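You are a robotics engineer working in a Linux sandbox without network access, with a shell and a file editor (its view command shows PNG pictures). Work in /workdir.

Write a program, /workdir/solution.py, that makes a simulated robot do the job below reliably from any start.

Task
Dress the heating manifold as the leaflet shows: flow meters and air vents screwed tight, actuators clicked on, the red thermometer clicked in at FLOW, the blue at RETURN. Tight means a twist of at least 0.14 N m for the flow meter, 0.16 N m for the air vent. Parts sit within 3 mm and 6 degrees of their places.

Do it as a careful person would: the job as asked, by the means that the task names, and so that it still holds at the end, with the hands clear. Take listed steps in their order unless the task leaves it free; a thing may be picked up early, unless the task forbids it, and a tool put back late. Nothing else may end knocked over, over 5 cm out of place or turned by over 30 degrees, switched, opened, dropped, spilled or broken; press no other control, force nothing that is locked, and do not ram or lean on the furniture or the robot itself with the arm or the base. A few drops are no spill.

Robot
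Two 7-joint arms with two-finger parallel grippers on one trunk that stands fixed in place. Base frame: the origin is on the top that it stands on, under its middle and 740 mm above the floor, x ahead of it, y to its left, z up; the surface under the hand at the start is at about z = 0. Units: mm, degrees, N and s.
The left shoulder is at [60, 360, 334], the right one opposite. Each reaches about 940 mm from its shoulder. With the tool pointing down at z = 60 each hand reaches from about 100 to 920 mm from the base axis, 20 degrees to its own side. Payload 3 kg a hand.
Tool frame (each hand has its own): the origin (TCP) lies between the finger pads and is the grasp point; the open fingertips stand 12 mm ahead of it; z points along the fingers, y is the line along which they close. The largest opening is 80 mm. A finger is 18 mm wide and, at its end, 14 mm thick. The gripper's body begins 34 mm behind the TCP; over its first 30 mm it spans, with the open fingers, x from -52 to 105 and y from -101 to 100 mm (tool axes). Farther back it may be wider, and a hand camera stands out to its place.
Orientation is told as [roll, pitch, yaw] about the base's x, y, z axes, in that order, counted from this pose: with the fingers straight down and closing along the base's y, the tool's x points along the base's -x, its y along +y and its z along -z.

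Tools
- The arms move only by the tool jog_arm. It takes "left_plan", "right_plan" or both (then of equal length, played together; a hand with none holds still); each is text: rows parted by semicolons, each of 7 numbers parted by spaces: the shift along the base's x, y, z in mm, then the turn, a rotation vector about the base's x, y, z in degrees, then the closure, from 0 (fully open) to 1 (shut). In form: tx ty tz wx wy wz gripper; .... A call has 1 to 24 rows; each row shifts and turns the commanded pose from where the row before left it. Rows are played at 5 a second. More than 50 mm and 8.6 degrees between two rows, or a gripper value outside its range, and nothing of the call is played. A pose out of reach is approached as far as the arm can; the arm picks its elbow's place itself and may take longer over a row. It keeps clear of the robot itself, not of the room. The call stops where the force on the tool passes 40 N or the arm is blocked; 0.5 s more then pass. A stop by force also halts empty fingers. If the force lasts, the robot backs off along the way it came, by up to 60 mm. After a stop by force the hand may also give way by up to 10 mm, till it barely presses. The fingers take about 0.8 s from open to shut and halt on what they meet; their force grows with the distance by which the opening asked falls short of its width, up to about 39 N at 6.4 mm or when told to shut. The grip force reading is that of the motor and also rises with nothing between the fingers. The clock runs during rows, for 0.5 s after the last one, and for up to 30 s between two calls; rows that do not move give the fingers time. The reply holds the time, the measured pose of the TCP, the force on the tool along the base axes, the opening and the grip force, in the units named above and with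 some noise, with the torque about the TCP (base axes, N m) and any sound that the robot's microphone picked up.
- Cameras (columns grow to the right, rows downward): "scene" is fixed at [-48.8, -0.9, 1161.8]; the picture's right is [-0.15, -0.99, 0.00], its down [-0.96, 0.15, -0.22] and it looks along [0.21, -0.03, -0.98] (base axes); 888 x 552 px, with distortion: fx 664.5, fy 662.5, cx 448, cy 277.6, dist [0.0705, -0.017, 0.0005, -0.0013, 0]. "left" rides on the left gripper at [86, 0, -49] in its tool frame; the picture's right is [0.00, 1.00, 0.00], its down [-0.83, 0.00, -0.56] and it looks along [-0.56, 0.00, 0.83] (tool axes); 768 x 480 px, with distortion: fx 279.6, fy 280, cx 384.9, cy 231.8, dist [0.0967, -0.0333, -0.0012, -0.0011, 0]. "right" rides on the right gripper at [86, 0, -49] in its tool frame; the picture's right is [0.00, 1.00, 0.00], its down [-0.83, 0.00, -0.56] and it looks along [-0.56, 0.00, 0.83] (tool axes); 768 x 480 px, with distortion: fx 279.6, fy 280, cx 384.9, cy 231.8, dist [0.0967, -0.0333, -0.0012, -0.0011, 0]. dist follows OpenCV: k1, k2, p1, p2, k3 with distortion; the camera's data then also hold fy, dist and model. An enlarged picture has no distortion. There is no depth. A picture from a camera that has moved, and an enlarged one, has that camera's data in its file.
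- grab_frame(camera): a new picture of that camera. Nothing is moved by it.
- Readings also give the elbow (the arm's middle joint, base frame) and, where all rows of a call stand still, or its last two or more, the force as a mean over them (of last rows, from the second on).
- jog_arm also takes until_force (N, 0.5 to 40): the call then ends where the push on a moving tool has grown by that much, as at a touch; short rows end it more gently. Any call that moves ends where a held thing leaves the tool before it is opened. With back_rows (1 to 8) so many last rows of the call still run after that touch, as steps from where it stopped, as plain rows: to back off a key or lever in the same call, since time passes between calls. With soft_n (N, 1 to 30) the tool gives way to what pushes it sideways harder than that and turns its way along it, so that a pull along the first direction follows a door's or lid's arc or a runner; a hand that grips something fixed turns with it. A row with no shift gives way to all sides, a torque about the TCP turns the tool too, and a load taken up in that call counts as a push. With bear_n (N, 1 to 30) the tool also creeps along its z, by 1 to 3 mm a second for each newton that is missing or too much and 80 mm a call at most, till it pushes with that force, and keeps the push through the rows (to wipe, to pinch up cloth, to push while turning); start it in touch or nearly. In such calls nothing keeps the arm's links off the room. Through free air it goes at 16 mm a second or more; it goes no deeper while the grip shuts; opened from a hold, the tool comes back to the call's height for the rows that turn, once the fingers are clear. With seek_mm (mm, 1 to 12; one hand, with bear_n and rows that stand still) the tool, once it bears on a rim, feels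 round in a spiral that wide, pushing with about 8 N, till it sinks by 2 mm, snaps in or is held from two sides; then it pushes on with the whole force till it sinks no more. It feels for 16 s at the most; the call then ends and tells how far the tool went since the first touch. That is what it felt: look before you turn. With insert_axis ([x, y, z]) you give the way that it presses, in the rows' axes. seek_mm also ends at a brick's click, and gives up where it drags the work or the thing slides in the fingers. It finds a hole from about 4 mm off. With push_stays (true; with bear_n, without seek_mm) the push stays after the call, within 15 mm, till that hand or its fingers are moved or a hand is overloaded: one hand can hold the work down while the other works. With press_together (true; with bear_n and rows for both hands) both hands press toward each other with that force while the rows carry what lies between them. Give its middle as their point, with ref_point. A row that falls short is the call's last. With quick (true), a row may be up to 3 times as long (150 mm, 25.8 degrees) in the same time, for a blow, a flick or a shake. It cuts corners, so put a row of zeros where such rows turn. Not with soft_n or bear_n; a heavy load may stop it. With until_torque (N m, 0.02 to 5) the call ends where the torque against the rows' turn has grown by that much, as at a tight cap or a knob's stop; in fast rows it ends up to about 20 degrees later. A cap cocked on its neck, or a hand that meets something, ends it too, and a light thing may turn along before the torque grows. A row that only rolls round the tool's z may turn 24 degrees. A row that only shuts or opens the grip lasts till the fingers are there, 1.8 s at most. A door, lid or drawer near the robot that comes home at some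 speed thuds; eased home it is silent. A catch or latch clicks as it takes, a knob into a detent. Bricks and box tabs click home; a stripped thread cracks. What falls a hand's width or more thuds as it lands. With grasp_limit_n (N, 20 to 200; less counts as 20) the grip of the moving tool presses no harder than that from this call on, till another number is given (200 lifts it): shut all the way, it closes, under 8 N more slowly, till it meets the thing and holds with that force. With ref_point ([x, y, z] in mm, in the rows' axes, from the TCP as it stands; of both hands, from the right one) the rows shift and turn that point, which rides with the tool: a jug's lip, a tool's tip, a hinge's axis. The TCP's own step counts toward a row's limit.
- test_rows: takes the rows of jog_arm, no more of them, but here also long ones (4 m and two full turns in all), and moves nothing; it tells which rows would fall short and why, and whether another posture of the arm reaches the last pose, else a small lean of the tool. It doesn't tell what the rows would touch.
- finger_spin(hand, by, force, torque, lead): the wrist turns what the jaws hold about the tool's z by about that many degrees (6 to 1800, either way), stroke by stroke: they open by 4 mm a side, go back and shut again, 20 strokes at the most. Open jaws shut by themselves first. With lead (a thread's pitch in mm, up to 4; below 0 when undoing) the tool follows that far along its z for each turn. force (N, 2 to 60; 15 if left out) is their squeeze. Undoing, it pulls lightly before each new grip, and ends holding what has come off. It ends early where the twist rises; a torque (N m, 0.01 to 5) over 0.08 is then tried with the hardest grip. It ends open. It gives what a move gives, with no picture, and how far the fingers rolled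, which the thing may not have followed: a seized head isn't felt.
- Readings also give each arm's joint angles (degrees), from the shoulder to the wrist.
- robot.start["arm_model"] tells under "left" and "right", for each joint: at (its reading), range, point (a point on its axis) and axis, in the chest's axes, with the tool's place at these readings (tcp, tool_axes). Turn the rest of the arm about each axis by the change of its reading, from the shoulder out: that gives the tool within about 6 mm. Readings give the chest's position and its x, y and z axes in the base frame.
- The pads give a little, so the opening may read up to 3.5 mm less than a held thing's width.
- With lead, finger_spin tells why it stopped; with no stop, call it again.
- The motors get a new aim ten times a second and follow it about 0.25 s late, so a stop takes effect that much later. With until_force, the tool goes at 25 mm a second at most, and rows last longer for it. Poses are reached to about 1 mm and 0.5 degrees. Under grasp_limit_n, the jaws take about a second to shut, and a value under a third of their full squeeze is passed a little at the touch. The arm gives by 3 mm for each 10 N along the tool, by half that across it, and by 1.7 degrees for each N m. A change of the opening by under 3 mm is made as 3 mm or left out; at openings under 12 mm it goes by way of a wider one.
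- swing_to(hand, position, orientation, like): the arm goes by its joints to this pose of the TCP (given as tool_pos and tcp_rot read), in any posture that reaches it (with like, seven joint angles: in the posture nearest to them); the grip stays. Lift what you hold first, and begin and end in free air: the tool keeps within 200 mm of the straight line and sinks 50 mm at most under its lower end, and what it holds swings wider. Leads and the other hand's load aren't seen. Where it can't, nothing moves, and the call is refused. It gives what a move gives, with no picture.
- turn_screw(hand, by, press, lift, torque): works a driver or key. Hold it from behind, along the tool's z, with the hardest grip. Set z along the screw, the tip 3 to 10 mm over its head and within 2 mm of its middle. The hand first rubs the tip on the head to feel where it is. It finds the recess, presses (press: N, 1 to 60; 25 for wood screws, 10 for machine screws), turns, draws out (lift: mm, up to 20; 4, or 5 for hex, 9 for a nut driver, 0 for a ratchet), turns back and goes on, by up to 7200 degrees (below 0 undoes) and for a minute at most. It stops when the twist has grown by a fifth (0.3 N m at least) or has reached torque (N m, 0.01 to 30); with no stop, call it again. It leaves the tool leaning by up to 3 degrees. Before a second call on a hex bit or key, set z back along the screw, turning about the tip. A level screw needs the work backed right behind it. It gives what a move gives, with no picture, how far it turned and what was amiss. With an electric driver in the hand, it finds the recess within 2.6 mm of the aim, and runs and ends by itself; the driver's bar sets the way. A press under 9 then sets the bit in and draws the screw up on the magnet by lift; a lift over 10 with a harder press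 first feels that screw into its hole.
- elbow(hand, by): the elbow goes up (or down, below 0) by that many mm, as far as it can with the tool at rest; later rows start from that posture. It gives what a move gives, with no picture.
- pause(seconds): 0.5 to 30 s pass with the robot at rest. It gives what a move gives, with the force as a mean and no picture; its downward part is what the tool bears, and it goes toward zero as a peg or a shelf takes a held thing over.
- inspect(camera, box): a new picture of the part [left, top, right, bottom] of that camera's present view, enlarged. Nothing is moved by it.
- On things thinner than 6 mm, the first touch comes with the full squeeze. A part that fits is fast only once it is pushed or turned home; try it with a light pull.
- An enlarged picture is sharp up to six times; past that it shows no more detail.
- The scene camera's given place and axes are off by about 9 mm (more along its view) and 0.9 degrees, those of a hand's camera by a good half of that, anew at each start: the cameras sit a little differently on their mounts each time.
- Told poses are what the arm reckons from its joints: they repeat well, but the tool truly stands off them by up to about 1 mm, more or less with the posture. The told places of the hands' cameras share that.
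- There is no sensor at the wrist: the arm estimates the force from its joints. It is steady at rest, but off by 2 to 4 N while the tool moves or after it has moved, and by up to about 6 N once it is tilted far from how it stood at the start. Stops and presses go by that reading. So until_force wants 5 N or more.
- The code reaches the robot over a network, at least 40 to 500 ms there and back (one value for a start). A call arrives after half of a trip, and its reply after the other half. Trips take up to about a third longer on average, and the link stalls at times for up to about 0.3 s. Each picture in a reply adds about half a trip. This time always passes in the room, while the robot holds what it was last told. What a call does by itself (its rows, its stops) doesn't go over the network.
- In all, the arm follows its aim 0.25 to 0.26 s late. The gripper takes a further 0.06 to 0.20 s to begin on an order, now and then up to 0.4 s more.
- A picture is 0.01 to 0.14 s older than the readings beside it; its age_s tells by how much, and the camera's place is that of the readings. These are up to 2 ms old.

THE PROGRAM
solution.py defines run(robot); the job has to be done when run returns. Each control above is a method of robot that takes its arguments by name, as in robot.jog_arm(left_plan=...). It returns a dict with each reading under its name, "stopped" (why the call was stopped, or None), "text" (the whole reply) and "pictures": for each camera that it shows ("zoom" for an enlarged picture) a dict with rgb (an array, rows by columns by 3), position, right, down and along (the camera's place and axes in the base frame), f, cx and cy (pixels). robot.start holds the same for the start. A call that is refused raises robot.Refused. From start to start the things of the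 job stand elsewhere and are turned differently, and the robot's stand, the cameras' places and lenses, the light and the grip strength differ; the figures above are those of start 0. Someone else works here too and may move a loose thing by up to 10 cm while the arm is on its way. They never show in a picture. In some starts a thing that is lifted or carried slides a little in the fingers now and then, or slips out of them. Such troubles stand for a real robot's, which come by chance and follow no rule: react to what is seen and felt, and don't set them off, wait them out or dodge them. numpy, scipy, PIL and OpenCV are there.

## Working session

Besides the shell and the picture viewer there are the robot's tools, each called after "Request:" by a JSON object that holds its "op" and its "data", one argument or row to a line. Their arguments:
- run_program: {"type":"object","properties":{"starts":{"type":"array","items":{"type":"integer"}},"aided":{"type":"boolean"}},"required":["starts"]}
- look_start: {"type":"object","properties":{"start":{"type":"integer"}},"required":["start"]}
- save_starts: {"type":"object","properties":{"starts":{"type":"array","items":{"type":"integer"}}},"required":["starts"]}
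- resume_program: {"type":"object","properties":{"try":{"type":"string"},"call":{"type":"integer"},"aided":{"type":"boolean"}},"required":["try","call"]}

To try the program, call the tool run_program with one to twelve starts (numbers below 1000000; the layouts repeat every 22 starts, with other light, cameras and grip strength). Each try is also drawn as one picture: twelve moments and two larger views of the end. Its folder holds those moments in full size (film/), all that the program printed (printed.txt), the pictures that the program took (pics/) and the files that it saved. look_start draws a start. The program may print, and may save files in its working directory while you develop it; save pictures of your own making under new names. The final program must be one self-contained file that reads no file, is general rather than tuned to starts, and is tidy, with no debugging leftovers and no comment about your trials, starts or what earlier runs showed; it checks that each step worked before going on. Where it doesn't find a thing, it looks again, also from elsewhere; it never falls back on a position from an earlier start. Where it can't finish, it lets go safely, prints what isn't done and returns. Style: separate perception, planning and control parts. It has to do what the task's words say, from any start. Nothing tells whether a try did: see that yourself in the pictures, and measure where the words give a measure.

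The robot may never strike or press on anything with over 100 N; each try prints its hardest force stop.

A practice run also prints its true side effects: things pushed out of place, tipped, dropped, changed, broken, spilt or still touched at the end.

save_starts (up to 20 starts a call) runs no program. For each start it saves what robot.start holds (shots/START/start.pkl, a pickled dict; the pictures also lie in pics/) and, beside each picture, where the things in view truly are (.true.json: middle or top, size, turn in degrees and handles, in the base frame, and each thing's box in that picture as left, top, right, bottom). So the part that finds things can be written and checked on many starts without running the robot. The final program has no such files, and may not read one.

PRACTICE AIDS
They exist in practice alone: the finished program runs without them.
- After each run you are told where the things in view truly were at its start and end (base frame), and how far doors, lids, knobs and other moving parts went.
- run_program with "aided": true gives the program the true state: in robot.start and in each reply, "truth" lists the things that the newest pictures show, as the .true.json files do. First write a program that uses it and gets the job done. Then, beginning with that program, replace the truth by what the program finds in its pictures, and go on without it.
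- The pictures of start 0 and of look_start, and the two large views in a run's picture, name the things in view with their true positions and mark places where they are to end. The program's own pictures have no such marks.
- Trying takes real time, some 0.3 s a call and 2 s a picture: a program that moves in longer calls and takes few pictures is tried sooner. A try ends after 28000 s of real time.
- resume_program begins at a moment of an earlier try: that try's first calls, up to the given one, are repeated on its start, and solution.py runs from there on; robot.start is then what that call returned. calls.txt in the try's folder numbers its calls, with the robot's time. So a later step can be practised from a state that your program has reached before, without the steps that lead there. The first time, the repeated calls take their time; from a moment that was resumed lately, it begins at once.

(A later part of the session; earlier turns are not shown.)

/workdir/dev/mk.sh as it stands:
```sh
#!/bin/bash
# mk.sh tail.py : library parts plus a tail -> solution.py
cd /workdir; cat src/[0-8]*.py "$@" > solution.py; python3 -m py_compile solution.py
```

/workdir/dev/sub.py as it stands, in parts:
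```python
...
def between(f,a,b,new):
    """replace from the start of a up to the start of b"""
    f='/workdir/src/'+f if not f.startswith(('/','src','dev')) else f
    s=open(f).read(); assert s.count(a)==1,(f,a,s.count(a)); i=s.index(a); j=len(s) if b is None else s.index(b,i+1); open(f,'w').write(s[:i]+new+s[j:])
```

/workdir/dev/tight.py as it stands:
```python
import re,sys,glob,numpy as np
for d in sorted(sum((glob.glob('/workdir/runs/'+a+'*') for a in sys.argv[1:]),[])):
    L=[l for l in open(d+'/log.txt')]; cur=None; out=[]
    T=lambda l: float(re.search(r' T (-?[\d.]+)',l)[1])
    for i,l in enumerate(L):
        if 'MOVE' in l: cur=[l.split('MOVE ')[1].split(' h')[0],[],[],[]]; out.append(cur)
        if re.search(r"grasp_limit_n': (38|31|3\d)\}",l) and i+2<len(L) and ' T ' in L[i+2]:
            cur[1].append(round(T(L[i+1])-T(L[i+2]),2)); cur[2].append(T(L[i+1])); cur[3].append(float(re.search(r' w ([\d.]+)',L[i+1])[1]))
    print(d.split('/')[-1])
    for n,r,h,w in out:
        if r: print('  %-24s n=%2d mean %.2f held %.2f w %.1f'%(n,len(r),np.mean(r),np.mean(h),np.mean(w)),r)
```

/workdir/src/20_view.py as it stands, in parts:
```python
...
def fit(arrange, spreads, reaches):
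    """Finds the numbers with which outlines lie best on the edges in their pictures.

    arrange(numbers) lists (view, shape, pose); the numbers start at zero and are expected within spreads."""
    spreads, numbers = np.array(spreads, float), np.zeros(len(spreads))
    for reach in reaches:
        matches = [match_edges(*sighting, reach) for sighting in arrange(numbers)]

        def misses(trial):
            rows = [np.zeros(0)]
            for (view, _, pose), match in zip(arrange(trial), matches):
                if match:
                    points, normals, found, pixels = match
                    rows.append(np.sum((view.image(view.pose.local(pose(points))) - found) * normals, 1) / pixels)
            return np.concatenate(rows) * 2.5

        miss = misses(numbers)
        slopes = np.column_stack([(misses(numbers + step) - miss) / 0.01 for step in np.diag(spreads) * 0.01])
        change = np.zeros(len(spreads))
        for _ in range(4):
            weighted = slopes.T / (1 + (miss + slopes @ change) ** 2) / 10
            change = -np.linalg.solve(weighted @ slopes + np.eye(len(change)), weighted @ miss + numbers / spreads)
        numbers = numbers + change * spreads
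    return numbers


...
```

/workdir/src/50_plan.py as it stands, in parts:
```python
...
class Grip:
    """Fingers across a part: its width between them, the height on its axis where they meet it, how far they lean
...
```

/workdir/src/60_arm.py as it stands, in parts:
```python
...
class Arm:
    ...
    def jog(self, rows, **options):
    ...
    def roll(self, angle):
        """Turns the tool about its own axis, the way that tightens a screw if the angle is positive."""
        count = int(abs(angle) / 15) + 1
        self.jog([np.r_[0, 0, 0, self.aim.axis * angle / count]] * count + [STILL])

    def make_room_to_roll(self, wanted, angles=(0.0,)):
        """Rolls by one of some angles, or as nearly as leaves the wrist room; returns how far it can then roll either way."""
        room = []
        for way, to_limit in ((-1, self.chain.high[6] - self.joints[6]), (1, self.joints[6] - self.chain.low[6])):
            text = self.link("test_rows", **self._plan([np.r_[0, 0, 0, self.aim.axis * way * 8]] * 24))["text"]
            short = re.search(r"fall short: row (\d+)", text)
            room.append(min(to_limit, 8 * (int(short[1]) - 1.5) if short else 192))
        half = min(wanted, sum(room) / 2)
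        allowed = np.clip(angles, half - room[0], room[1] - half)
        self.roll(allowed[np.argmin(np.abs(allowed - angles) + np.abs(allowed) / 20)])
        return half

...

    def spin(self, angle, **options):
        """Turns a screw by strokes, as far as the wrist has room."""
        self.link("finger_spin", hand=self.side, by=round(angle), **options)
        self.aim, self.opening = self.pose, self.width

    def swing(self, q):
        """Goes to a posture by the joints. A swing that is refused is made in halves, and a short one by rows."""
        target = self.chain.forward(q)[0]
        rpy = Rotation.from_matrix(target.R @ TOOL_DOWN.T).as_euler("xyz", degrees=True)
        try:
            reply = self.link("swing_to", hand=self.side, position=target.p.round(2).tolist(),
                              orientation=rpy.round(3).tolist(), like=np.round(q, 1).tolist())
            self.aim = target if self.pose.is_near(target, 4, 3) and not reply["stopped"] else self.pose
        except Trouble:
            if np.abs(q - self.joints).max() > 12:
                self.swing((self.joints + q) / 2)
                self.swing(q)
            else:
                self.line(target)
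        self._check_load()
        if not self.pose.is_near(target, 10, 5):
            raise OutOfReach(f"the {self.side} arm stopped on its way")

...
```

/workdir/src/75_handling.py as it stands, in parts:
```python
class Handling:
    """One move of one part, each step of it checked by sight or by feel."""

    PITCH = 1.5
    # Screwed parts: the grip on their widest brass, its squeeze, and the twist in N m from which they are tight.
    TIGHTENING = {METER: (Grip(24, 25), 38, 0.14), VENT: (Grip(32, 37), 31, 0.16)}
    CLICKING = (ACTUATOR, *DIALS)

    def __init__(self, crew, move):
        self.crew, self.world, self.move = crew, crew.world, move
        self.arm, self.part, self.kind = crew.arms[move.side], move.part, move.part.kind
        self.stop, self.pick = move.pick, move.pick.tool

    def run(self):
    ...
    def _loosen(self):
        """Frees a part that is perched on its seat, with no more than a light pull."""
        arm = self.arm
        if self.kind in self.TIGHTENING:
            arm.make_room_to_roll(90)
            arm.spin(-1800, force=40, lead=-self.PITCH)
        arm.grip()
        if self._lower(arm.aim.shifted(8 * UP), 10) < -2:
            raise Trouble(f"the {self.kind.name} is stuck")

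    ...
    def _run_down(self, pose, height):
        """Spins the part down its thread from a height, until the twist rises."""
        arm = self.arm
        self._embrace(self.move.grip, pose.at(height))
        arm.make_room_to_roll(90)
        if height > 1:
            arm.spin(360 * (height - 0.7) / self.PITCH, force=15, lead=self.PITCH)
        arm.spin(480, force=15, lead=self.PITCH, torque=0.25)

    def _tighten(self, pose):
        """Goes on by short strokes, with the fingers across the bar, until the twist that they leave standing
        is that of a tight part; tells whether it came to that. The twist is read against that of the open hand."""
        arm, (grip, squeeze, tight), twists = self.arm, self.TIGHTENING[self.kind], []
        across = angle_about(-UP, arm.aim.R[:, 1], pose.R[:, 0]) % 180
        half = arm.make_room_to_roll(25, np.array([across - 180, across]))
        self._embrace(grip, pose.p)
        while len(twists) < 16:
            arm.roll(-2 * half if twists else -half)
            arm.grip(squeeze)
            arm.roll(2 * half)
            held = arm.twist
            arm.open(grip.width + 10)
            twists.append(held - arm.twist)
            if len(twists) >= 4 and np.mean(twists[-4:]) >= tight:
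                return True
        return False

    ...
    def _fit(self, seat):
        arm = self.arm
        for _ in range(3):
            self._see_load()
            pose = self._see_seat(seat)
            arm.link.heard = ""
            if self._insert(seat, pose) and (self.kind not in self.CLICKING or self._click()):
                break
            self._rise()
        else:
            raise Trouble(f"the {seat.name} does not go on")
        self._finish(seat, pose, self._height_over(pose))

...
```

Request:
{"op": "resume_program", "data": {
  "try": "037_start49",
  "call": 363,
  "aided": true
}}

```text
start 49: the program ran to its end; ended at 1122 s after 232 calls; force stops 0; side effects: none; picture: runs/038_start49/film.png
truly, at the start (base frame, mm): locking collar middle [77.0, 241.0, 8.0], turned 19.0 degrees; adapter ring middle [190.0, -63.0, 6.0], turned 35.0 degrees; locking collar middle [214.0, 336.0, 8.0], turned -160.0 degrees; adapter ring middle [213.0, -248.0, 6.0], turned 145.0 degrees; locking collar middle [561.0, 159.0, 8.0], turned -147.0 degrees; adapter ring middle [454.0, -497.0, 6.0], turned 129.0 degrees; locking collar middle [174.0, 107.0, 8.0], turned 153.0 degrees; flow meter middle [365.0, 119.0, 11.0], turned -28.0 degrees; valve actuator middle [236.0, -361.0, 21.0], turned 171.0 degrees; flow meter middle [363.0, 265.0, 11.0], turned 68.0 degrees; valve actuator middle [328.0, -356.0, 21.0], turned -165.0 degrees; flow meter middle [336.0, 192.0, 28.0], turned -56.0 degrees; valve actuator middle [411.0, -312.0, 27.0], turned -90.0 degrees; flow meter middle [548.0, 230.0, 11.0], turned 148.0 degrees; valve actuator middle [333.0, -519.0, 21.0], turned 109.0 degrees; air vent middle [487.0, -130.0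, 27.0], turned -85.0 degrees
truly, at the end (base frame, mm): locking collar middle [77.0, 241.0, 8.0], turned 19.0 degrees; adapter ring middle [190.0, -63.0, 6.0], turned 35.0 degrees; locking collar middle [214.0, 336.0, 8.0], turned -160.0 degrees; adapter ring middle [481.0, 400.0, 6.0], turned 145.0 degrees; locking collar middle [561.0, 159.0, 8.0], turned -147.0 degrees; adapter ring middle [454.0, -497.0, 6.0], turned 129.0 degrees; locking collar middle [174.0, 107.0, 8.0], turned 153.0 degrees; flow meter middle [365.0, 120.0, 11.0], turned 19.0 degrees; valve actuator middle [236.0, -361.0, 21.0], turned 171.0 degrees; flow meter middle [375.0, -65.0, 94.0], turned 10.0 degrees; valve actuator middle [328.0, -356.0, 21.0], turned -165.0 degrees; flow meter middle [375.0, -15.0, 94.0], turned -62.0 degrees; valve actuator middle [411.0, -312.0, 27.0], turned -90.0 degrees; flow meter middle [375.0, -115.0, 94.0], turned -82.0 degrees; valve actuator middle [333.0, -519.0, 21.0], turned 109.0 degrees; air vent middle [487.0, -130.0, 27.0], turned -85.0 degrees
(-82.0, 94.0)
still limit 38 grip 37.8 diffs [0.03, 0.04, 0.11, 0.06, 0.19, 0.15] mean 0.097 vs before 0.051 [45, 45, 44, 44, 45, 44] (-82.0, 94.0) 
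still limit 200 grip 37.9 diffs [0.1, 0.1, 0.04, 0.03, 0.12, 0.1] mean 0.082 vs before 0.010 [46, 44, 44, 44, 44, 45] (-82.0, 94.0) 
nostill limit 200 grip 37.8 diffs [0.04, 0.07, 0.04, 0.07, 0.08, 0.12] mean 0.070 vs before 0.063 [45, 45, 45, 45, 45, 44] (-82.0, 94.0) 
fast limit 200 grip 37.9 diffs [0.12, 0.11, 0.21, 0.21, 0.34, -0.01] mean 0.163 vs before 0.216 [44, 43, 42, 43, 43, 42] (-82.0, 94.0) 
slow end limit 200 grip 38.0 diffs [0.41, 0.21, 0.27, 0.22, 0.21, 0.25] mean 0.262 vs before 0.202 [45, 44, 44, 44, 45, 44] (-82.0, 94.0) 
creep end limit 200 grip 38.1 diffs [0.3, 0.28, 0.21, 0.23, 0.2, 0.24] mean 0.243 vs before 0.272 [45, 44, 44, 44, 45, 44] (-82.0, 94.0) 
until 0.15 limit 200 grip 37.8 diffs [-0.14, -0.12, -0.03, -0.16, -0.21] mean -0.132 vs before -0.140 [0, 1, 2, 1, 4] (-82.0, 94.0) 
until 0.25 limit 200 grip 38.2 diffs [-0.09, -0.21, -0.11, -0.11, -0.15] mean -0.134 vs before -0.108 [4, 3, 4, 2, 42] (-82.0, 94.0) 
until 0.35 limit 200 grip 37.7 diffs [0.2, -0.14, 0.25, -0.17, -0.08] mean 0.012 vs before -0.026 [44, 8, 44, 25, 6] (-82.0, 94.0) 
0.3 ['fingers rolled: 60.0'] (-82.0, 94.0)
0.5 ['fingers rolled: 60.0'] (-82.0, 94.0)
1.0 ['fingers rolled: 60.0'] (-82.0, 94.0)
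```

```bash
cd /workdir && cat > /tmp/e5.py <<'EOF'
import sys; sys.path.insert(0,'dev'); from sub import *
sub('60_arm.py','''    def make_room_to_roll(self''','''    def wrench(self, angle):
        """Rolls the way that tightens a screw, and creeps to a halt so that the twist stays on."""
        self.jog([np.r_[0, 0, 0, self.aim.axis * step] for step in [(angle - 6) / 3] * 3 + [1.0] * 6])

    def make_room_to_roll(self''')
between('60_arm.py','    def spin(self','    def swing(self','''    def spin(self, angle, **options):
        """Turns a screw by strokes, as far as the wrist has room; tells whether something put a stop to it."""
        reply = self.link("finger_spin", hand=self.side, by=round(angle), **options)
        self.aim, self.opening = self.pose, self.width
        return "stopped: " in reply["text"]

''')
sub('75_handling.py','''        arm.spin(480, force=15, lead=self.PITCH, torque=0.25)
''','''        for _ in range(4):
            if arm.spin(480, force=15, lead=self.PITCH, torque=0.25):
                break
''')
sub('75_handling.py',"            arm.roll(2 * half)\n            held","            arm.wrench(2 * half)\n            held")
sub('75_handling.py',"len(twists) >= 4 and np.mean(twists[-4:]) >= tight","len(twists) >= 3 and np.mean(twists[-3:]) >= tight and min(twists[-2:]) > tight / 2")
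sub('75_handling.py','''            arm.spin(-1800, force=40, lead=-self.PITCH)
''','''            for _ in range(3):
                if arm.spin(-1800, force=40, lead=-self.PITCH):
                    break
''')
sub('75_handling.py',"(Grip(24, 25), 38, 0.14)","(Grip(24, 25), 40, 0.14)")
EOF
python3 /tmp/e5.py; sed -i 's/(38|31|3\\d)/(40|3\\d)/' dev/tight.py; dev/L 037_start57 68 112 200; dev/L 037_start48 56 70 200;  dev/L 037_start45 78 95 200; python3 dev/jm.py 037_start57 68-130
```

```text
[68]   jog_arm r  t=125 [ 480.2 -399.8  108.5] F [-1.  -0.5 -0.4] w 30.3 q7 -5.4 T -0.03 
[69]   locate_resting flow meter d=[0.3 0.  0. ] ang=0.0 s=0.89
[69] MOVE blue thermometer ~ right pinch27 [460.2  12.2  13.1] tilt 47 -> [ 530.  -550.    13.6] cost 0.7 0.4 cpu 65
[70]   jog_arm r  t=128 [ 480.  -399.7  108.9] F [-0.4  0.4  1.1] w 78.0 q7 -5.4 T 0.12 
[71]   swing_to r  t=130 [ 523.1 -176.7  108.7] F [-1.7  1.   0.9] w 78.0 q7 6.6 T -0.04 
[72]   swing_to r  t=132 [455.9  32.1 104.8] F [-0.3 -0.3  0.4] w 78.0 q7 16.3 T 0.02 
[73]   jog_arm r  t=134 [455.   33.4 104.8] F [-0.9 -0.5  0.3] w 78.0 q7 16.5 T 0.05 
[74]   locate_resting blue thermometer d=[ 0.8  0.8 -0.1] ang=0.8 s=0.59
[75]   jog_arm r  t=137 [455.5  34.4  97.4] F [-2.   0.4  2.1] w 78.0 q7 16.1 T 0.05 
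[76] * jog_arm r {'until_force': 14} t=140 [455.4  34.3  40.4] F [-1.5 -0.4  1. ] w 78.0 q7 15.9 T 0.01 
[77] * jog_arm r {'grasp_limit_n': 200} t=142 [458.2  36.2  48.4] F [-1.1 -0.6 16.4] w 0.0 q7 15.9 T 0.02 
[77] TROUBLE the fingers did not close on the blue thermometer
[78]   jog_arm r  t=144 [458.3  36.3  48.5] F [-1.9 -0.2  1.6] w 78.0 q7 15.9 T 0.0 
[79]   jog_arm r  t=146 [455.5  34.   97.1] F [-2.  -0.7 -0.5] w 78.0 q7 16.2 T 0.16 
[80]   swing_to r  t=148 [464.9  36.6 176.2] F [-1.6 -0.1  0.2] w 78.0 q7 32.4 T -0.03 
[81]   jog_arm r  t=149 [464.9  36.4 176. ] F [-1.5  0.1  0.5] w 78.0 q7 32.2 T -0.02 
[83]   swing_to r  t=152 [457.6  40.9 174.4] F [-2.   0.3 -0.3] w 78.0 q7 -23.1 T 0.18 
[84]   swing_to r  t=153 [458.5  43.7 176.3] F [-1.4  0.1  0. ] w 78.0 q7 -30.7 T 0.09 
[85]   jog_arm r  t=154 [458.5  43.6 176.3] F [-1.4  0.   0. ] w 78.0 q7 -30.6 T 0.1 
[86] RECOUNT gone [] new [('blue thermometer', [447.0, 37.0, 12.0], 47)] missing [] cpu 67
[86] MOVE adapter ring ^ left hook [ 182.8 -284.5    5.5] tilt 0 -> [ 182.8 -224.5    5.5] cost 2.4 2.4 cpu 77
[87]   swing_to r  t=167 [580.2 -59.7 483.6] F [-1.7  0.7 -0.1] w 78.0 q7 -53.7 T -0.02 
[88]   swing_to r  t=170 [ 516.4 -243.9  780.8] F [-0.2  0.3  0.7] w 78.0 q7 -76.3 T 0.0 
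[89]   swing_to r  t=171 [ 385.3 -331.1  915.1] F [-1.3  2.1  1.7] w 78.0 q7 -89.6 T -0.21 
[90]   jog_arm l  t=173 [385.4 388.2 915.3] F [-0.1 -1.  -2.7] w 80.1 q7 -89.1 T 0.28 
[91]   swing_to l  t=176 [ 425.9 -189.2  323.4] F [ 1.8 -0.9  0.5] w 80.1 q7 24.2 T -0.06 
[92]   swing_to l  t=178 [ 187.  -238.4   92.2] F [2.5 1.1 1.1] w 80.1 q7 63.5 T 0.08 
[93]   jog_arm l  t=180 [ 187.3 -238.4   92.4] F [2.4 1.  1.2] w 80.1 q7 63.4 T 0.08 
[94]   locate_resting adapter ring d=[0.  0.3 0. ] ang=0.0 s=0.76
[95]   jog_arm l  t=182 [ 187.2 -238.2   83.9] F [1.2 2.2 2.2] w 80.1 q7 63.2 T 0.11 
[96] * jog_arm l {'until_force': 8} t=185 [ 187.4 -238.5   24.7] F [1.  1.4 1.5] w 80.1 q7 62.1 T 0.18 
[97]   jog_arm l  t=186 [ 187.3 -238.5   26.4] F [1.1 1.5 0.8] w 80.1 q7 62.1 T 0.15 
[98] * jog_arm l {'until_force': 20} t=190 [ 187.5 -178.3   26.6] F [ 2.4 -1.   0.2] w 80.1 q7 58.5 T -0.07 
[99]   jog_arm l  t=191 [ 187.6 -178.5   92. ] F [ 0.9  0.4 -1. ] w 80.1 q7 60.2 T -0.05 
[100]   locate_resting adapter ring d=[ 2.2 -3.  -0. ] ang=0.0 s=0.75
[100] MOVE flow meter 1 right h44 t0 s0 r0 [ 480.3 -400.    28. ] tilt 0 -> [374.9 -65.1  94.5] cost 0.1 0.1 cpu 78
[101]   swing_to l  t=195 [ 477.3 -103.4  386.3] F [-1.2 -1.6  0.9] w 80.1 q7 8.7 T -0.09 
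[102]   swing_to l  t=198 [384.9 388.7 915.5] F [ 0.1 -1.2 -2.2] w 80.1 q7 -88.9 T 0.22 
[103]   jog_arm r  t=201 [ 385.4 -331.2  915.7] F [-1.   1.1  2.5] w 29.4 q7 -89.5 T -0.12 
[104]   swing_to r  t=203 [ 613.4 -361.2  511. ] F [-1.  -0.6  0.1] w 29.4 q7 -47.5 T -0.01 
[105]   swing_to r  t=205 [ 479.9 -399.7  108.9] F [-1.1  0.4  1.1] w 29.4 q7 -5.5 T 0.01 
[106]   jog_arm r  t=206 [ 480.1 -399.7  109.2] F [-0.9  0.3  1. ] w 29.4 q7 -5.6 T 0.01 
[107]   locate_resting flow meter d=[0.1 0.3 0. ] ang=0.0 s=0.90
[108]   jog_arm r  t=208 [ 480.3 -399.5  101.2] F [-1.1 -0.7  1.6] w 29.4 q7 -5.6 T -0.02 
[109] * jog_arm r {'until_force': 14} t=212 [ 480.2 -399.7   44.1] F [-1.3  0.9  1.2] w 29.4 q7 -5.8 T 0.15 
[110] * jog_arm r {'grasp_limit_n': 200} t=213 [ 480.2 -399.7   44.1] F [-1.1  0.9  1.2] w 15.3 q7 -5.7 T 0.12 
[111]   jog_arm r  t=215 [ 479.7 -399.5  109.3] F [-2.8  0.1 -0.1] w 15.3 q7 -5.6 T -0.07 
[112]   swing_to r  t=216 [ 460.5 -207.8  141.6] F [ 0.2  1.3 -0.9] w 15.3 q7 8.0 T -0.01 
[56] TROUBLE swing_to was refused: it found no way there; nothing moved
[56]   swing_to l  t=90 [ 289.3 -370.7  166.7] F [-2.2  1.8  0.5] w 80.0 q7 -84.7 T 0.19 
[57] TROUBLE swing_to was refused: it found no way there; nothing moved
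[57]   jog_arm l  t=92 [ 206.8 -379.4   91.9] F [-2.2  2.7  0.4] w 80.0 q7 -80.3 T 0.14 
[58]   jog_arm l  t=93 [ 206.8 -379.3   91.9] F [-2.1  2.8  0.2] w 80.0 q7 -80.3 T 0.12 
[59]   locate_resting adapter ring d=[ 0.5 -0.3  0. ] ang=0.0 s=0.81
[60]   jog_arm l  t=95 [ 206.9 -379.2   84. ] F [-1.1  1.3 -0.7] w 80.0 q7 -80.4 T 0.08 
[61] * jog_arm l {'until_force': 8} t=98 [ 207.  -380.2   25.3] F [-0.5 -0.6  1. ] w 80.0 q7 -81.5 T -0.11 
[62]   jog_arm l  t=99 [ 206.9 -380.1   25.9] F [-1.3  2.7 -1. ] w 80.0 q7 -81.5 T 0.11 
[63] * jog_arm l {'until_force': 20} t=102 [ 258.8 -410.    26.9] F [-1.1  0.4  0. ] w 80.0 q7 -84.1 T 0.07 
[64]   jog_arm l  t=103 [ 258.8 -410.3   91.7] F [-2.5  0.8 -1.3] w 80.0 q7 -82.5 T 0.12 
[65]   locate_resting adapter ring d=[-0.5  2.7 -0. ] ang=0.0 s=0.83
[65] MOVE flow meter 1 left h44 t0 s0 r0 [362.7 108.6  28. ] tilt 0 -> [375.9 -65.8  94.5] cost 0.0 0.1 cpu 77
[66]   jog_arm l  t=107 [ 258.7 -410.3   91.5] F [-2.4  0.8 -1.2] w 30.6 q7 -82.5 T 0.12 
[67]   swing_to l  t=108 [ 257.8 -410.2  199.1] F [-1.1 -0.9 -1.3] w 30.6 q7 -80.0 T 0.06 
[68]   swing_to l  t=110 [ 332.7 -284.2  164.2] F [-1.3  1.1 -1.9] w 30.6 q7 -79.2 T 0.02 
[69]   swing_to l  t=111 [ 386.6 -108.1  135.8] F [-0.5  2.2 -0.5] w 30.6 q7 -79.6 T 0.09 
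[70]   swing_to l  t=113 [372.   83.1 112.6] F [ 0.8  0.7 -1.6] w 30.6 q7 -80.1 T 0.06 
[78]   locate_resting locking collar d=[0.1 0.4 0. ] ang=0.0 s=0.95
[78] MOVE adapter ring ^ right hook [ 121.1 -249.4    5.5] tilt 0 -> [  43.1 -204.4    5.5] cost 4.8 3.8 cpu 86
[79]   jog_arm r  t=138 [380.4 299.5  80.4] F [ 0.1 -0.3  0.6] w 79.6 q7 20.9 T -0.01 
[80]   swing_to r  t=140 [478.5 111.1 207.6] F [0.8 0.6 1.2] w 79.6 q7 29.3 T 0.01 
[81]   swing_to r  t=142 [463.2 -79.4 275. ] F [1.3 1.2 0.2] w 79.6 q7 12.1 T 0.13 
[82]   swing_to r  t=144 [ 480.1 -135.6  341.1] F [-0.2  0.9  0.4] w 79.6 q7 3.4 T -0.03 
[83]   swing_to r  t=146 [ 529.5 -135.8  282.1] F [-0.4 -0.5  0.6] w 79.6 q7 -3.8 T 0.16 
[84]   swing_to r  t=148 [503.8 -65.2 249.8] F [-0.8 -0.5  1.4] w 79.6 q7 -9.2 T 0.08 
[85]   swing_to r  t=150 [269.   -5.8 159.4] F [ 1.1 -0.4  0.9] w 79.6 q7 -15.6 T 0.13 
[86]   swing_to r  t=151 [170.1 -50.2 138. ] F [1.9 0.6 1. ] w 79.6 q7 -20.9 T 0.19 
[87]   swing_to r  t=153 [ 102.6 -173.4   94.3] F [1.1 1.6 0.8] w 79.6 q7 -18.4 T 0.06 
[88]   swing_to r  t=154 [  92.5 -213.7   92.4] F [ 0.3  1.1 -0.1] w 79.6 q7 -17.7 T 0.11 
[89]   jog_arm r  t=155 [  92.4 -213.3   92.4] F [ 0.4  1.1 -0.2] w 79.6 q7 -17.5 T 0.12 
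[90]   locate_resting adapter ring d=[ 0.4 -0.6  0. ] ang=0.0 s=0.78
[91]   jog_arm r  t=156 [  93.1 -214.4   84.1] F [1.3 0.9 0.6] w 79.6 q7 -19.4 T 0.25 
[92] * jog_arm r {'until_force': 8} t=160 [  92.7 -214.2   25.5] F [0.5 1.1 2.2] w 79.6 q7 -30.9 T 0.18 
[93]   jog_arm r  t=160 [  92.5 -214.1   27.2] F [0.3 0.5 0.9] w 79.6 q7 -30.6 T 0.1 
[94] * jog_arm r {'until_force': 20} t=165 [  14.6 -169.5   27.4] F [1.5 0.6 0.3] w 79.6 q7 -23.9 T 0.1 
[95]   jog_arm r  t=166 [  14.3 -169.4   91.9] F [ 0.8  0.7 -0.7] w 79.6 q7 -8.8 T -0.04 
```

View /workdir/v/m.png

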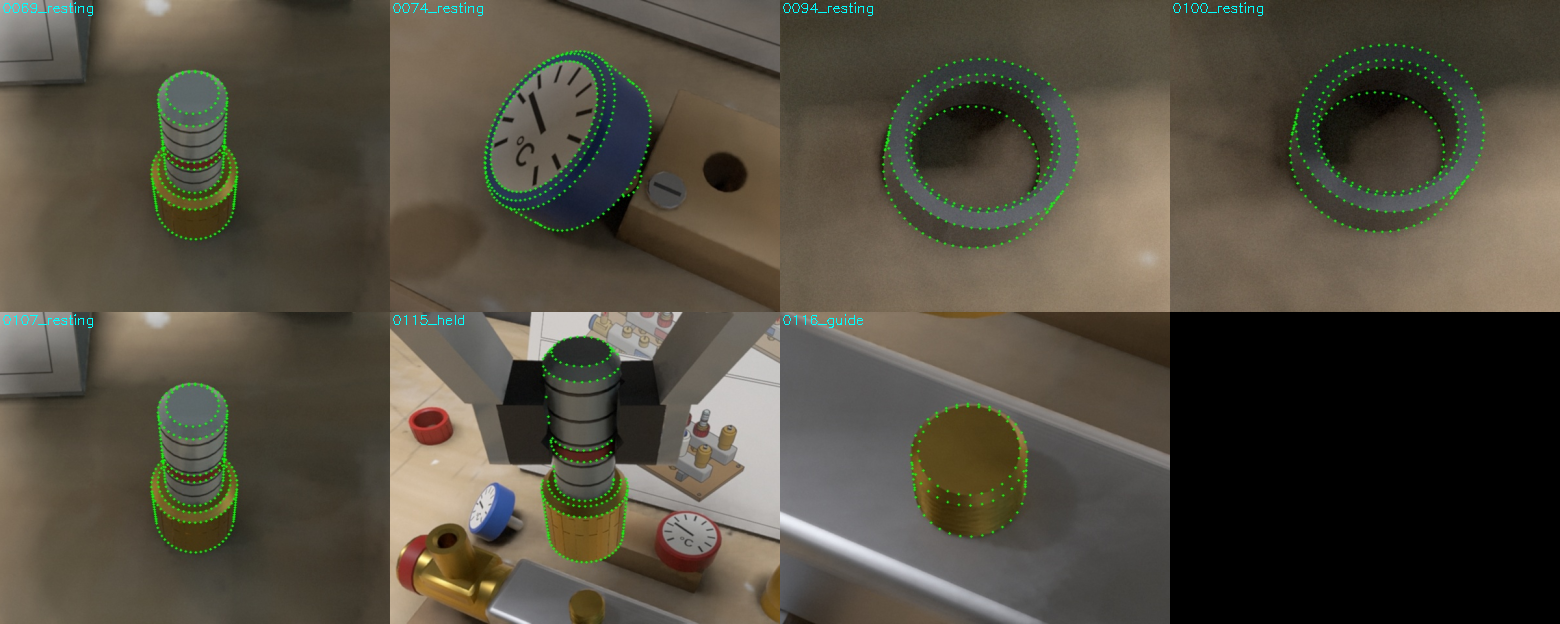

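```bash
cd /workdir && dev/mk.sh dev/log.py dev/t_job.py; cp -r src /tmp/src_v3
```

```text
(no output)
```

Request:
{"op": "run_program", "data": {
  "starts": [44,46,47,50,51]
}}

```text
start 44: the program ran to its end; ended at 2259 s after 892 calls; force stops 27, the hardest at 66 N; side effects: none; picture: runs/039_start44/film.png
truly, at the start (base frame, mm): adapter ring middle [254.0, -422.0, 6.0], turned 124.0 degrees; locking collar middle [213.0, 142.0, 8.0], turned -172.0 degrees; adapter ring middle [585.0, -314.0, 6.0], turned 143.0 degrees; adapter ring middle [294.0, -322.0, 6.0], turned -150.0 degrees; flow meter middle [353.0, 126.0, 11.0], turned 136.0 degrees; valve actuator middle [368.0, -325.0, 27.0], turned -66.0 degrees; flow meter middle [213.0, 209.0, 11.0], turned -69.0 degrees; valve actuator middle [377.0, -410.0, 21.0], turned -35.0 degrees; flow meter middle [454.0, 182.0, 11.0], turned 139.0 degrees; valve actuator middle [478.0, -328.0, 21.0], turned -125.0 degrees; flow meter middle [328.0, 299.0, 11.0], turned -170.0 degrees; valve actuator middle [515.0, -504.0, 21.0], turned -98.0 degrees; air vent middle [490.0, -189.0, 27.0], turned -89.0 degrees; red thermometer middle [465.0, -43.0, 22.0], turned -90.0 degrees; air vent middle [464.0, -263.0, 16.0], turned 71.0 degrees; blue thermometer middle [465.0, 33.0, 22.0], turned -90.0 degrees
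truly, at the end (base frame, mm): adapter ring middle [254.0, -422.0, 6.0], turned 124.0 degrees; adapter ring middle [172.0, -166.0, 6.0], turned -134.0 degrees; locking collar middle [213.0, 142.0, 8.0], turned -172.0 degrees; adapter ring middle [294.0, -322.0, 6.0], turned -150.0 degrees; flow meter middle [375.0, -165.0, 94.0], turned -98.0 degrees; valve actuator middle [368.0, -325.0, 27.0], turned -66.0 degrees; flow meter middle [375.0, -115.0, 94.0], turned -101.0 degrees; valve actuator middle [377.0, -410.0, 21.0], turned -35.0 degrees; flow meter middle [375.0, -65.0, 94.0], turned -27.0 degrees; valve actuator middle [478.0, -328.0, 21.0], turned -125.0 degrees; flow meter middle [375.0, -15.0, 94.0], turned -27.0 degrees; valve actuator middle [515.0, -504.0, 21.0], turned -98.0 degrees; air vent middle [375.0, -230.0, 93.0], turned 53.0 degrees; red thermometer middle [465.0, -43.0, 22.0], turned -90.0 degrees; air vent middle [464.0, -263.0, 16.0], turned 71.0 degrees; blue thermometer middle [465.0, 33.0, 22.0], turned -90.0 degrees
Trying again: the flow meter 2 does not go on.
Trying again: the flow meter 2 does not go on.
Trying again: the flow meter slipped out of the fingers.
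Trying again: the flow meter slipped out of the fingers.
Trying again: the flow meter slipped out of the fingers.
Trying again: the air vent slipped out of the fingers.
Trying again: the air vent at FLOW does not go on.
Trying again: the left arm finds no free way.
Trying again: the air vent slipped out of the fingers.
Trying again: the air vent slipped out of the fingers.
Trying again: the air vent is stuck.
Trying again: the air vent is stuck.
Trying again: the air vent is stuck.
Trying again: the air vent slipped out of the fingers.
Trying again: the air vent is stuck.
Trying again: the fingers met something on their way to the adapter ring.
Trying again: the left arm finds no free way.
Trying again: the left arm finds no free way.
Trying again: the left arm finds no free way.
Giving up the left arm finds no free way
Not done: air vent at RETURN, locking collar 1, locking collar 2, locking collar 3, locking collar 4, red thermometer at FLOW, blue thermometer at RETURN, adapter ring 1, adapter ring 2, adapter ring 3, adapter ring 4, actuator 1, actuator 2, actuator 3, actuator 4.
calls 892 t 2258.8 cpu 122

start 46: the program ran to its end; ended at 2097 s after 1017 calls; force stops 0; side effects: none; picture: runs/039_start46/film.png
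truly, at the start (base frame, mm): locking collar middle [285.0, 201.0, 8.0], turned 41.0 degrees; locking collar middle [176.0, -33.0, 8.0], turned 33.0 degrees; adapter ring middle [324.0, -466.0, 6.0], turned -85.0 degrees; locking collar middle [171.0, -163.0, 8.0], turned 88.0 degrees; adapter ring middle [158.0, -252.0, 6.0], turned 19.0 degrees; locking collar middle [117.0, 198.0, 8.0], turned 152.0 degrees; adapter ring middle [436.0, -235.0, 6.0], turned -11.0 degrees; flow meter middle [290.0, 112.0, 11.0], turned 57.0 degrees; valve actuator middle [252.0, -410.0, 21.0], turned 106.0 degrees; flow meter middle [515.0, 206.0, 11.0], turned 55.0 degrees; flow meter middle [388.0, 115.0, 11.0], turned 127.0 degrees; valve actuator middle [546.0, -407.0, 21.0], turned -149.0 degrees; flow meter middle [400.0, 239.0, 11.0], turned 170.0 degrees; valve actuator middle [453.0, -417.0, 21.0], turned -80.0 degrees; air vent middle [483.0, -160.0, 16.0], turned -26.0 degrees; red thermometer middle [465.0, -93.0, 22.0], turned -90.0 degrees
truly, at the end (base frame, mm): locking collar middle [374.0, -65.0, 74.0], turned 61.0 degrees; adapter ring middle [285.0, -165.0, 72.0], turned 135.0 degrees; locking collar middle [376.0, -115.0, 74.0], turned -96.0 degrees; adapter ring middle [285.0, -65.0, 72.0], turned 35.0 degrees; locking collar middle [374.0, -165.0, 74.0], turned -81.0 degrees; adapter ring middle [285.0, -215.0, 72.0], turned 34.0 degrees; locking collar middle [376.0, -215.0, 74.0], turned 133.0 degrees; adapter ring middle [285.0, -115.0, 72.0], turned 29.0 degrees; flow meter middle [375.0, -65.0, 94.0], turned -37.0 degrees; valve actuator middle [285.0, -165.0, 93.0], turned -91.0 degrees; flow meter middle [375.0, -115.0, 94.0], turned -42.0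 degrees; valve actuator middle [285.0, -115.0, 93.0], turned 107.0 degrees; flow meter middle [375.0, -215.0, 94.0], turned -62.0 degrees; valve actuator middle [285.0, -215.0, 93.0], turned 81.0 degrees; flow meter middle [375.0, -165.0, 94.0], turned 58.0 degrees; valve actuator middle [285.0, -65.0, 93.0], turned 147.0 degrees
The manifold is dressed.
calls 1017 t 2097.2 cpu 157

start 47: the program ran to its end; ended at 1863 s after 902 calls; force stops 0; side effects: none; picture: runs/039_start47/film.png
truly, at the start (base frame, mm): locking collar middle [289.0, 329.0, 8.0], turned -180.0 degrees; adapter ring middle [210.0, 62.0, 6.0], turned 77.0 degrees; locking collar middle [394.0, 364.0, 8.0], turned -179.0 degrees; adapter ring middle [89.0, -227.0, 6.0], turned 85.0 degrees; locking collar middle [198.0, 137.0, 8.0], turned -4.0 degrees; adapter ring middle [549.0, -263.0, 6.0], turned 72.0 degrees; locking collar middle [476.0, 386.0, 8.0], turned 14.0 degrees; adapter ring middle [104.0, 7.0, 6.0], turned 20.0 degrees; flow meter middle [351.0, 287.0, 28.0], turned -122.0 degrees; valve actuator middle [361.0, -185.0, 27.0], turned -114.0 degrees; flow meter middle [231.0, 361.0, 11.0], turned -114.0 degrees; valve actuator middle [329.0, -353.0, 21.0], turned 56.0 degrees; flow meter middle [447.0, 312.0, 28.0], turned -55.0 degrees; valve actuator middle [449.0, -216.0, 21.0], turned -90.0 degrees; flow meter middle [286.0, 379.0, 28.0], turned -85.0 degrees; valve actuator middle [442.0, -301.0, 21.0], turned 44.0 degrees
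truly, at the end (base frame, mm): locking collar middle [375.0, 85.0, 74.0], turned 108.0 degrees; adapter ring middle [285.0, 86.0, 72.0], turned 116.0 degrees; locking collar middle [374.0, 35.0, 74.0], turned 169.0 degrees; locking collar middle [375.0, -15.0, 74.0], turned 25.0 degrees; locking collar middle [374.0, 135.0, 74.0], turned -105.0 degrees; adapter ring middle [285.0, -15.0, 72.0], turned 0.0 degrees; flow meter middle [375.0, 85.0, 94.0], turned 45.0 degrees; valve actuator middle [285.0, 135.0, 93.0], turned -156.0 degrees; flow meter middle [375.0, -15.0, 94.0], turned -88.0 degrees; valve actuator middle [285.0, 35.0, 93.0], turned -55.0 degrees; flow meter middle [375.0, 135.0, 94.0], turned 161.0 degrees; valve actuator middle [285.0, -15.0, 93.0], turned 31.0 degrees; flow meter middle [375.0, 35.0, 94.0], turned -157.0 degrees; valve actuator middle [285.0, 85.0, 93.0], turned 113.0 degrees; air vent middle [285.0, -80.0, 93.0], turned -147.0 degrees; red thermometer middle [375.0, 204.0, 84.0], turned 138.0 degrees
The manifold is dressed.
calls 902 t 1863.3 cpu 116

start 50: the program ran to its end; ended at 5050 s after 2506 calls; force stops 6, the hardest at 42 N; side effects: none; picture: runs/039_start50/film.png
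truly, at the start (base frame, mm): locking collar middle [272.0, 183.0, 8.0], turned -132.0 degrees; adapter ring middle [218.0, -198.0, 6.0], turned 80.0 degrees; locking collar middle [129.0, -29.0, 8.0], turned -137.0 degrees; adapter ring middle [485.0, -348.0, 6.0], turned 91.0 degrees; locking collar middle [141.0, -169.0, 8.0], turned 72.0 degrees; adapter ring middle [361.0, -531.0, 6.0], turned 59.0 degrees; locking collar middle [331.0, 244.0, 8.0], turned 1.0 degrees; adapter ring middle [193.0, -414.0, 6.0], turned -143.0 degrees; flow meter middle [399.0, 84.0, 28.0], turned -106.0 degrees; valve actuator middle [386.0, -430.0, 27.0], turned -90.0 degrees; flow meter middle [254.0, 107.0, 11.0], turned 4.0 degrees; valve actuator middle [446.0, -449.0, 21.0], turned -33.0 degrees; flow meter middle [347.0, 114.0, 11.0], turned -81.0 degrees; valve actuator middle [584.0, -403.0, 21.0], turned -144.0 degrees; flow meter middle [445.0, 206.0, 11.0], turned -112.0 degrees; valve actuator middle [538.0, -506.0, 21.0], turned -79.0 degrees
truly, at the end (base frame, mm): locking collar middle [375.0, -165.0, 74.0], turned 176.0 degrees; adapter ring middle [209.0, -209.0, 6.0], turned 57.0 degrees; locking collar middle [375.0, -65.0, 74.0], turned -16.0 degrees; adapter ring middle [580.0, 200.0, 6.0], turned 51.0 degrees; locking collar middle [375.0, -215.0, 74.0], turned 53.0 degrees; adapter ring middle [361.0, -531.0, 6.0], turned 59.0 degrees; locking collar middle [375.0, -115.0, 74.0], turned -35.0 degrees; adapter ring middle [193.0, -414.0, 6.0], turned -143.0 degrees; flow meter middle [375.0, -65.0, 94.0], turned -119.0 degrees; valve actuator middle [386.0, -429.0, 27.0], turned -90.0 degrees; flow meter middle [375.0, -215.0, 94.0], turned -41.0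 degrees; valve actuator middle [446.0, -449.0, 21.0], turned -33.0 degrees; flow meter middle [375.0, -115.0, 94.0], turned -60.0 degrees; valve actuator middle [584.0, -403.0, 21.0], turned -144.0 degrees; flow meter middle [375.0, -165.0, 94.0], turned 45.0 degrees; valve actuator middle [538.0, -506.0, 21.0], turned -79.0 degrees
 flow meter does not sit in the fingers as it should.
Trying again: the flow meter slipped out of the fingers.
Trying again: the locking collar has slid too far in the fingers.
Trying again: the locking collar has slid too far in the fingers.
Trying again: the locking collar has slid too far in the fingers.
Trying again: the locking collar has slid too far in the fingers.
Trying again: the locking collar has slid too far in the fingers.
Trying again: the right arm does not get to its place.
Trying again: the locking collar has slid too far in the fingers.
Trying again: the locking collar has slid too far in the fingers.
Trying again: the locking collar has slid too far in the fingers.
Trying again: the locking collar has slid too far in the fingers.
Trying again: the locking collar has slid too far in the fingers.
Trying again: the locking collar does not sit in the fingers as it should.
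Trying again: the locking collar has slid too far in the fingers.
Trying again: the locking collar has slid too far in the fingers.
Trying again: the locking collar has slid too far in the fingers.
Trying again: the locking collar has slid too far in the fingers.
Trying again: the locking collar has slid too far in the fingers.
Trying again: the locking collar does not sit in the fingers as it should.
Trying again: the locking collar does not sit in the fingers as it should.
Trying again: the locking collar has slid too far in the fingers.
Trying again: the locking collar has slid too far in the fingers.
Trying again: the locking collar has slid too far in the fingers.
Trying again: the locking collar has slid too far in the fingers.
Trying again: the locking collar 4 is not seen home on its place.
Trying again: the red thermometer at FLOW is not seen home on its place.
Trying again: the red thermometer is stuck.
Trying again: the red thermometer at FLOW is not seen home on its place.
Trying again: the red thermometer is stuck.
Trying again: the red thermometer is stuck.
Trying again: the adapter ring is not where it was expected.
Trying again: the adapter ring is not where it was expected.
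Trying again: the red thermometer is not where it was expected.
Trying again: the adapter ring slipped out of the fingers.
Giving up there is no red thermometer that the arms can get at
Not done: red thermometer at FLOW, blue thermometer at RETURN, adapter ring 1, adapter ring 2, adapter ring 3, adapter ring 4, actuator 1, actuator 2, actuator 3, actuator 4.
calls 2505 t 5050.3 cpu 525

start 51: the program ran to its end; ended at 2308 s after 1012 calls; force stops 0; side effects: none; picture: runs/039_start51/film.png
truly, at the start (base frame, mm): locking collar middle [111.0, -20.0, 8.0], turned -2.0 degrees; adapter ring middle [397.0, -527.0, 6.0], turned -14.0 degrees; locking collar middle [265.0, 211.0, 8.0], turned 26.0 degrees; adapter ring middle [570.0, -397.0, 6.0], turned 49.0 degrees; locking collar middle [177.0, -46.0, 8.0], turned -136.0 degrees; adapter ring middle [198.0, -422.0, 6.0], turned -176.0 degrees; locking collar middle [481.0, 143.0, 8.0], turned 55.0 degrees; adapter ring middle [494.0, -469.0, 6.0], turned 10.0 degrees; flow meter middle [298.0, 106.0, 11.0], turned -93.0 degrees; valve actuator middle [322.0, -412.0, 27.0], turned -94.0 degrees; flow meter middle [244.0, 100.0, 11.0], turned -100.0 degrees; valve actuator middle [220.0, -351.0, 21.0], turned 0.0 degrees; flow meter middle [481.0, 45.0, 28.0], turned -73.0 degrees; valve actuator middle [403.0, -395.0, 27.0], turned -68.0 degrees; flow meter middle [359.0, 206.0, 11.0], turned 15.0 degrees; valve actuator middle [433.0, -458.0, 27.0], turned -90.0 degrees
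truly, at the end (base frame, mm): locking collar middle [374.0, -216.0, 74.0], turned -44.0 degrees; adapter ring middle [285.0, -65.0, 72.0], turned 75.0 degrees; locking collar middle [375.0, -115.0, 74.0], turned -46.0 degrees; adapter ring middle [285.0, -165.0, 72.0], turned 94.0 degrees; locking collar middle [375.0, -165.0, 74.0], turned 135.0 degrees; adapter ring middle [285.0, -215.0, 72.0], turned 162.0 degrees; locking collar middle [375.0, -66.0, 74.0], turned 12.0 degrees; adapter ring middle [285.0, -115.0, 72.0], turned 51.0 degrees; flow meter middle [375.0, -215.0, 94.0], turned -167.0 degrees; valve actuator middle [285.0, -215.0, 93.0], turned -70.0 degrees; flow meter middle [375.0, -165.0, 94.0], turned -13.0 degrees; valve actuator middle [285.0, -65.0, 93.0], turned 38.0 degrees; flow meter middle [375.0, -65.0, 94.0], turned 119.0 degrees; valve actuator middle [285.0, -165.0, 93.0], turned -59.0 degrees; flow meter middle [375.0, -115.0, 94.0], turned -23.0 degrees; valve actuator middle [285.0, -115.0, 93.0], turned -88.0 degrees
Trying again: the air vent is not where it was expected.
The manifold is dressed.
calls 1011 t 2307.4 cpu 153
```

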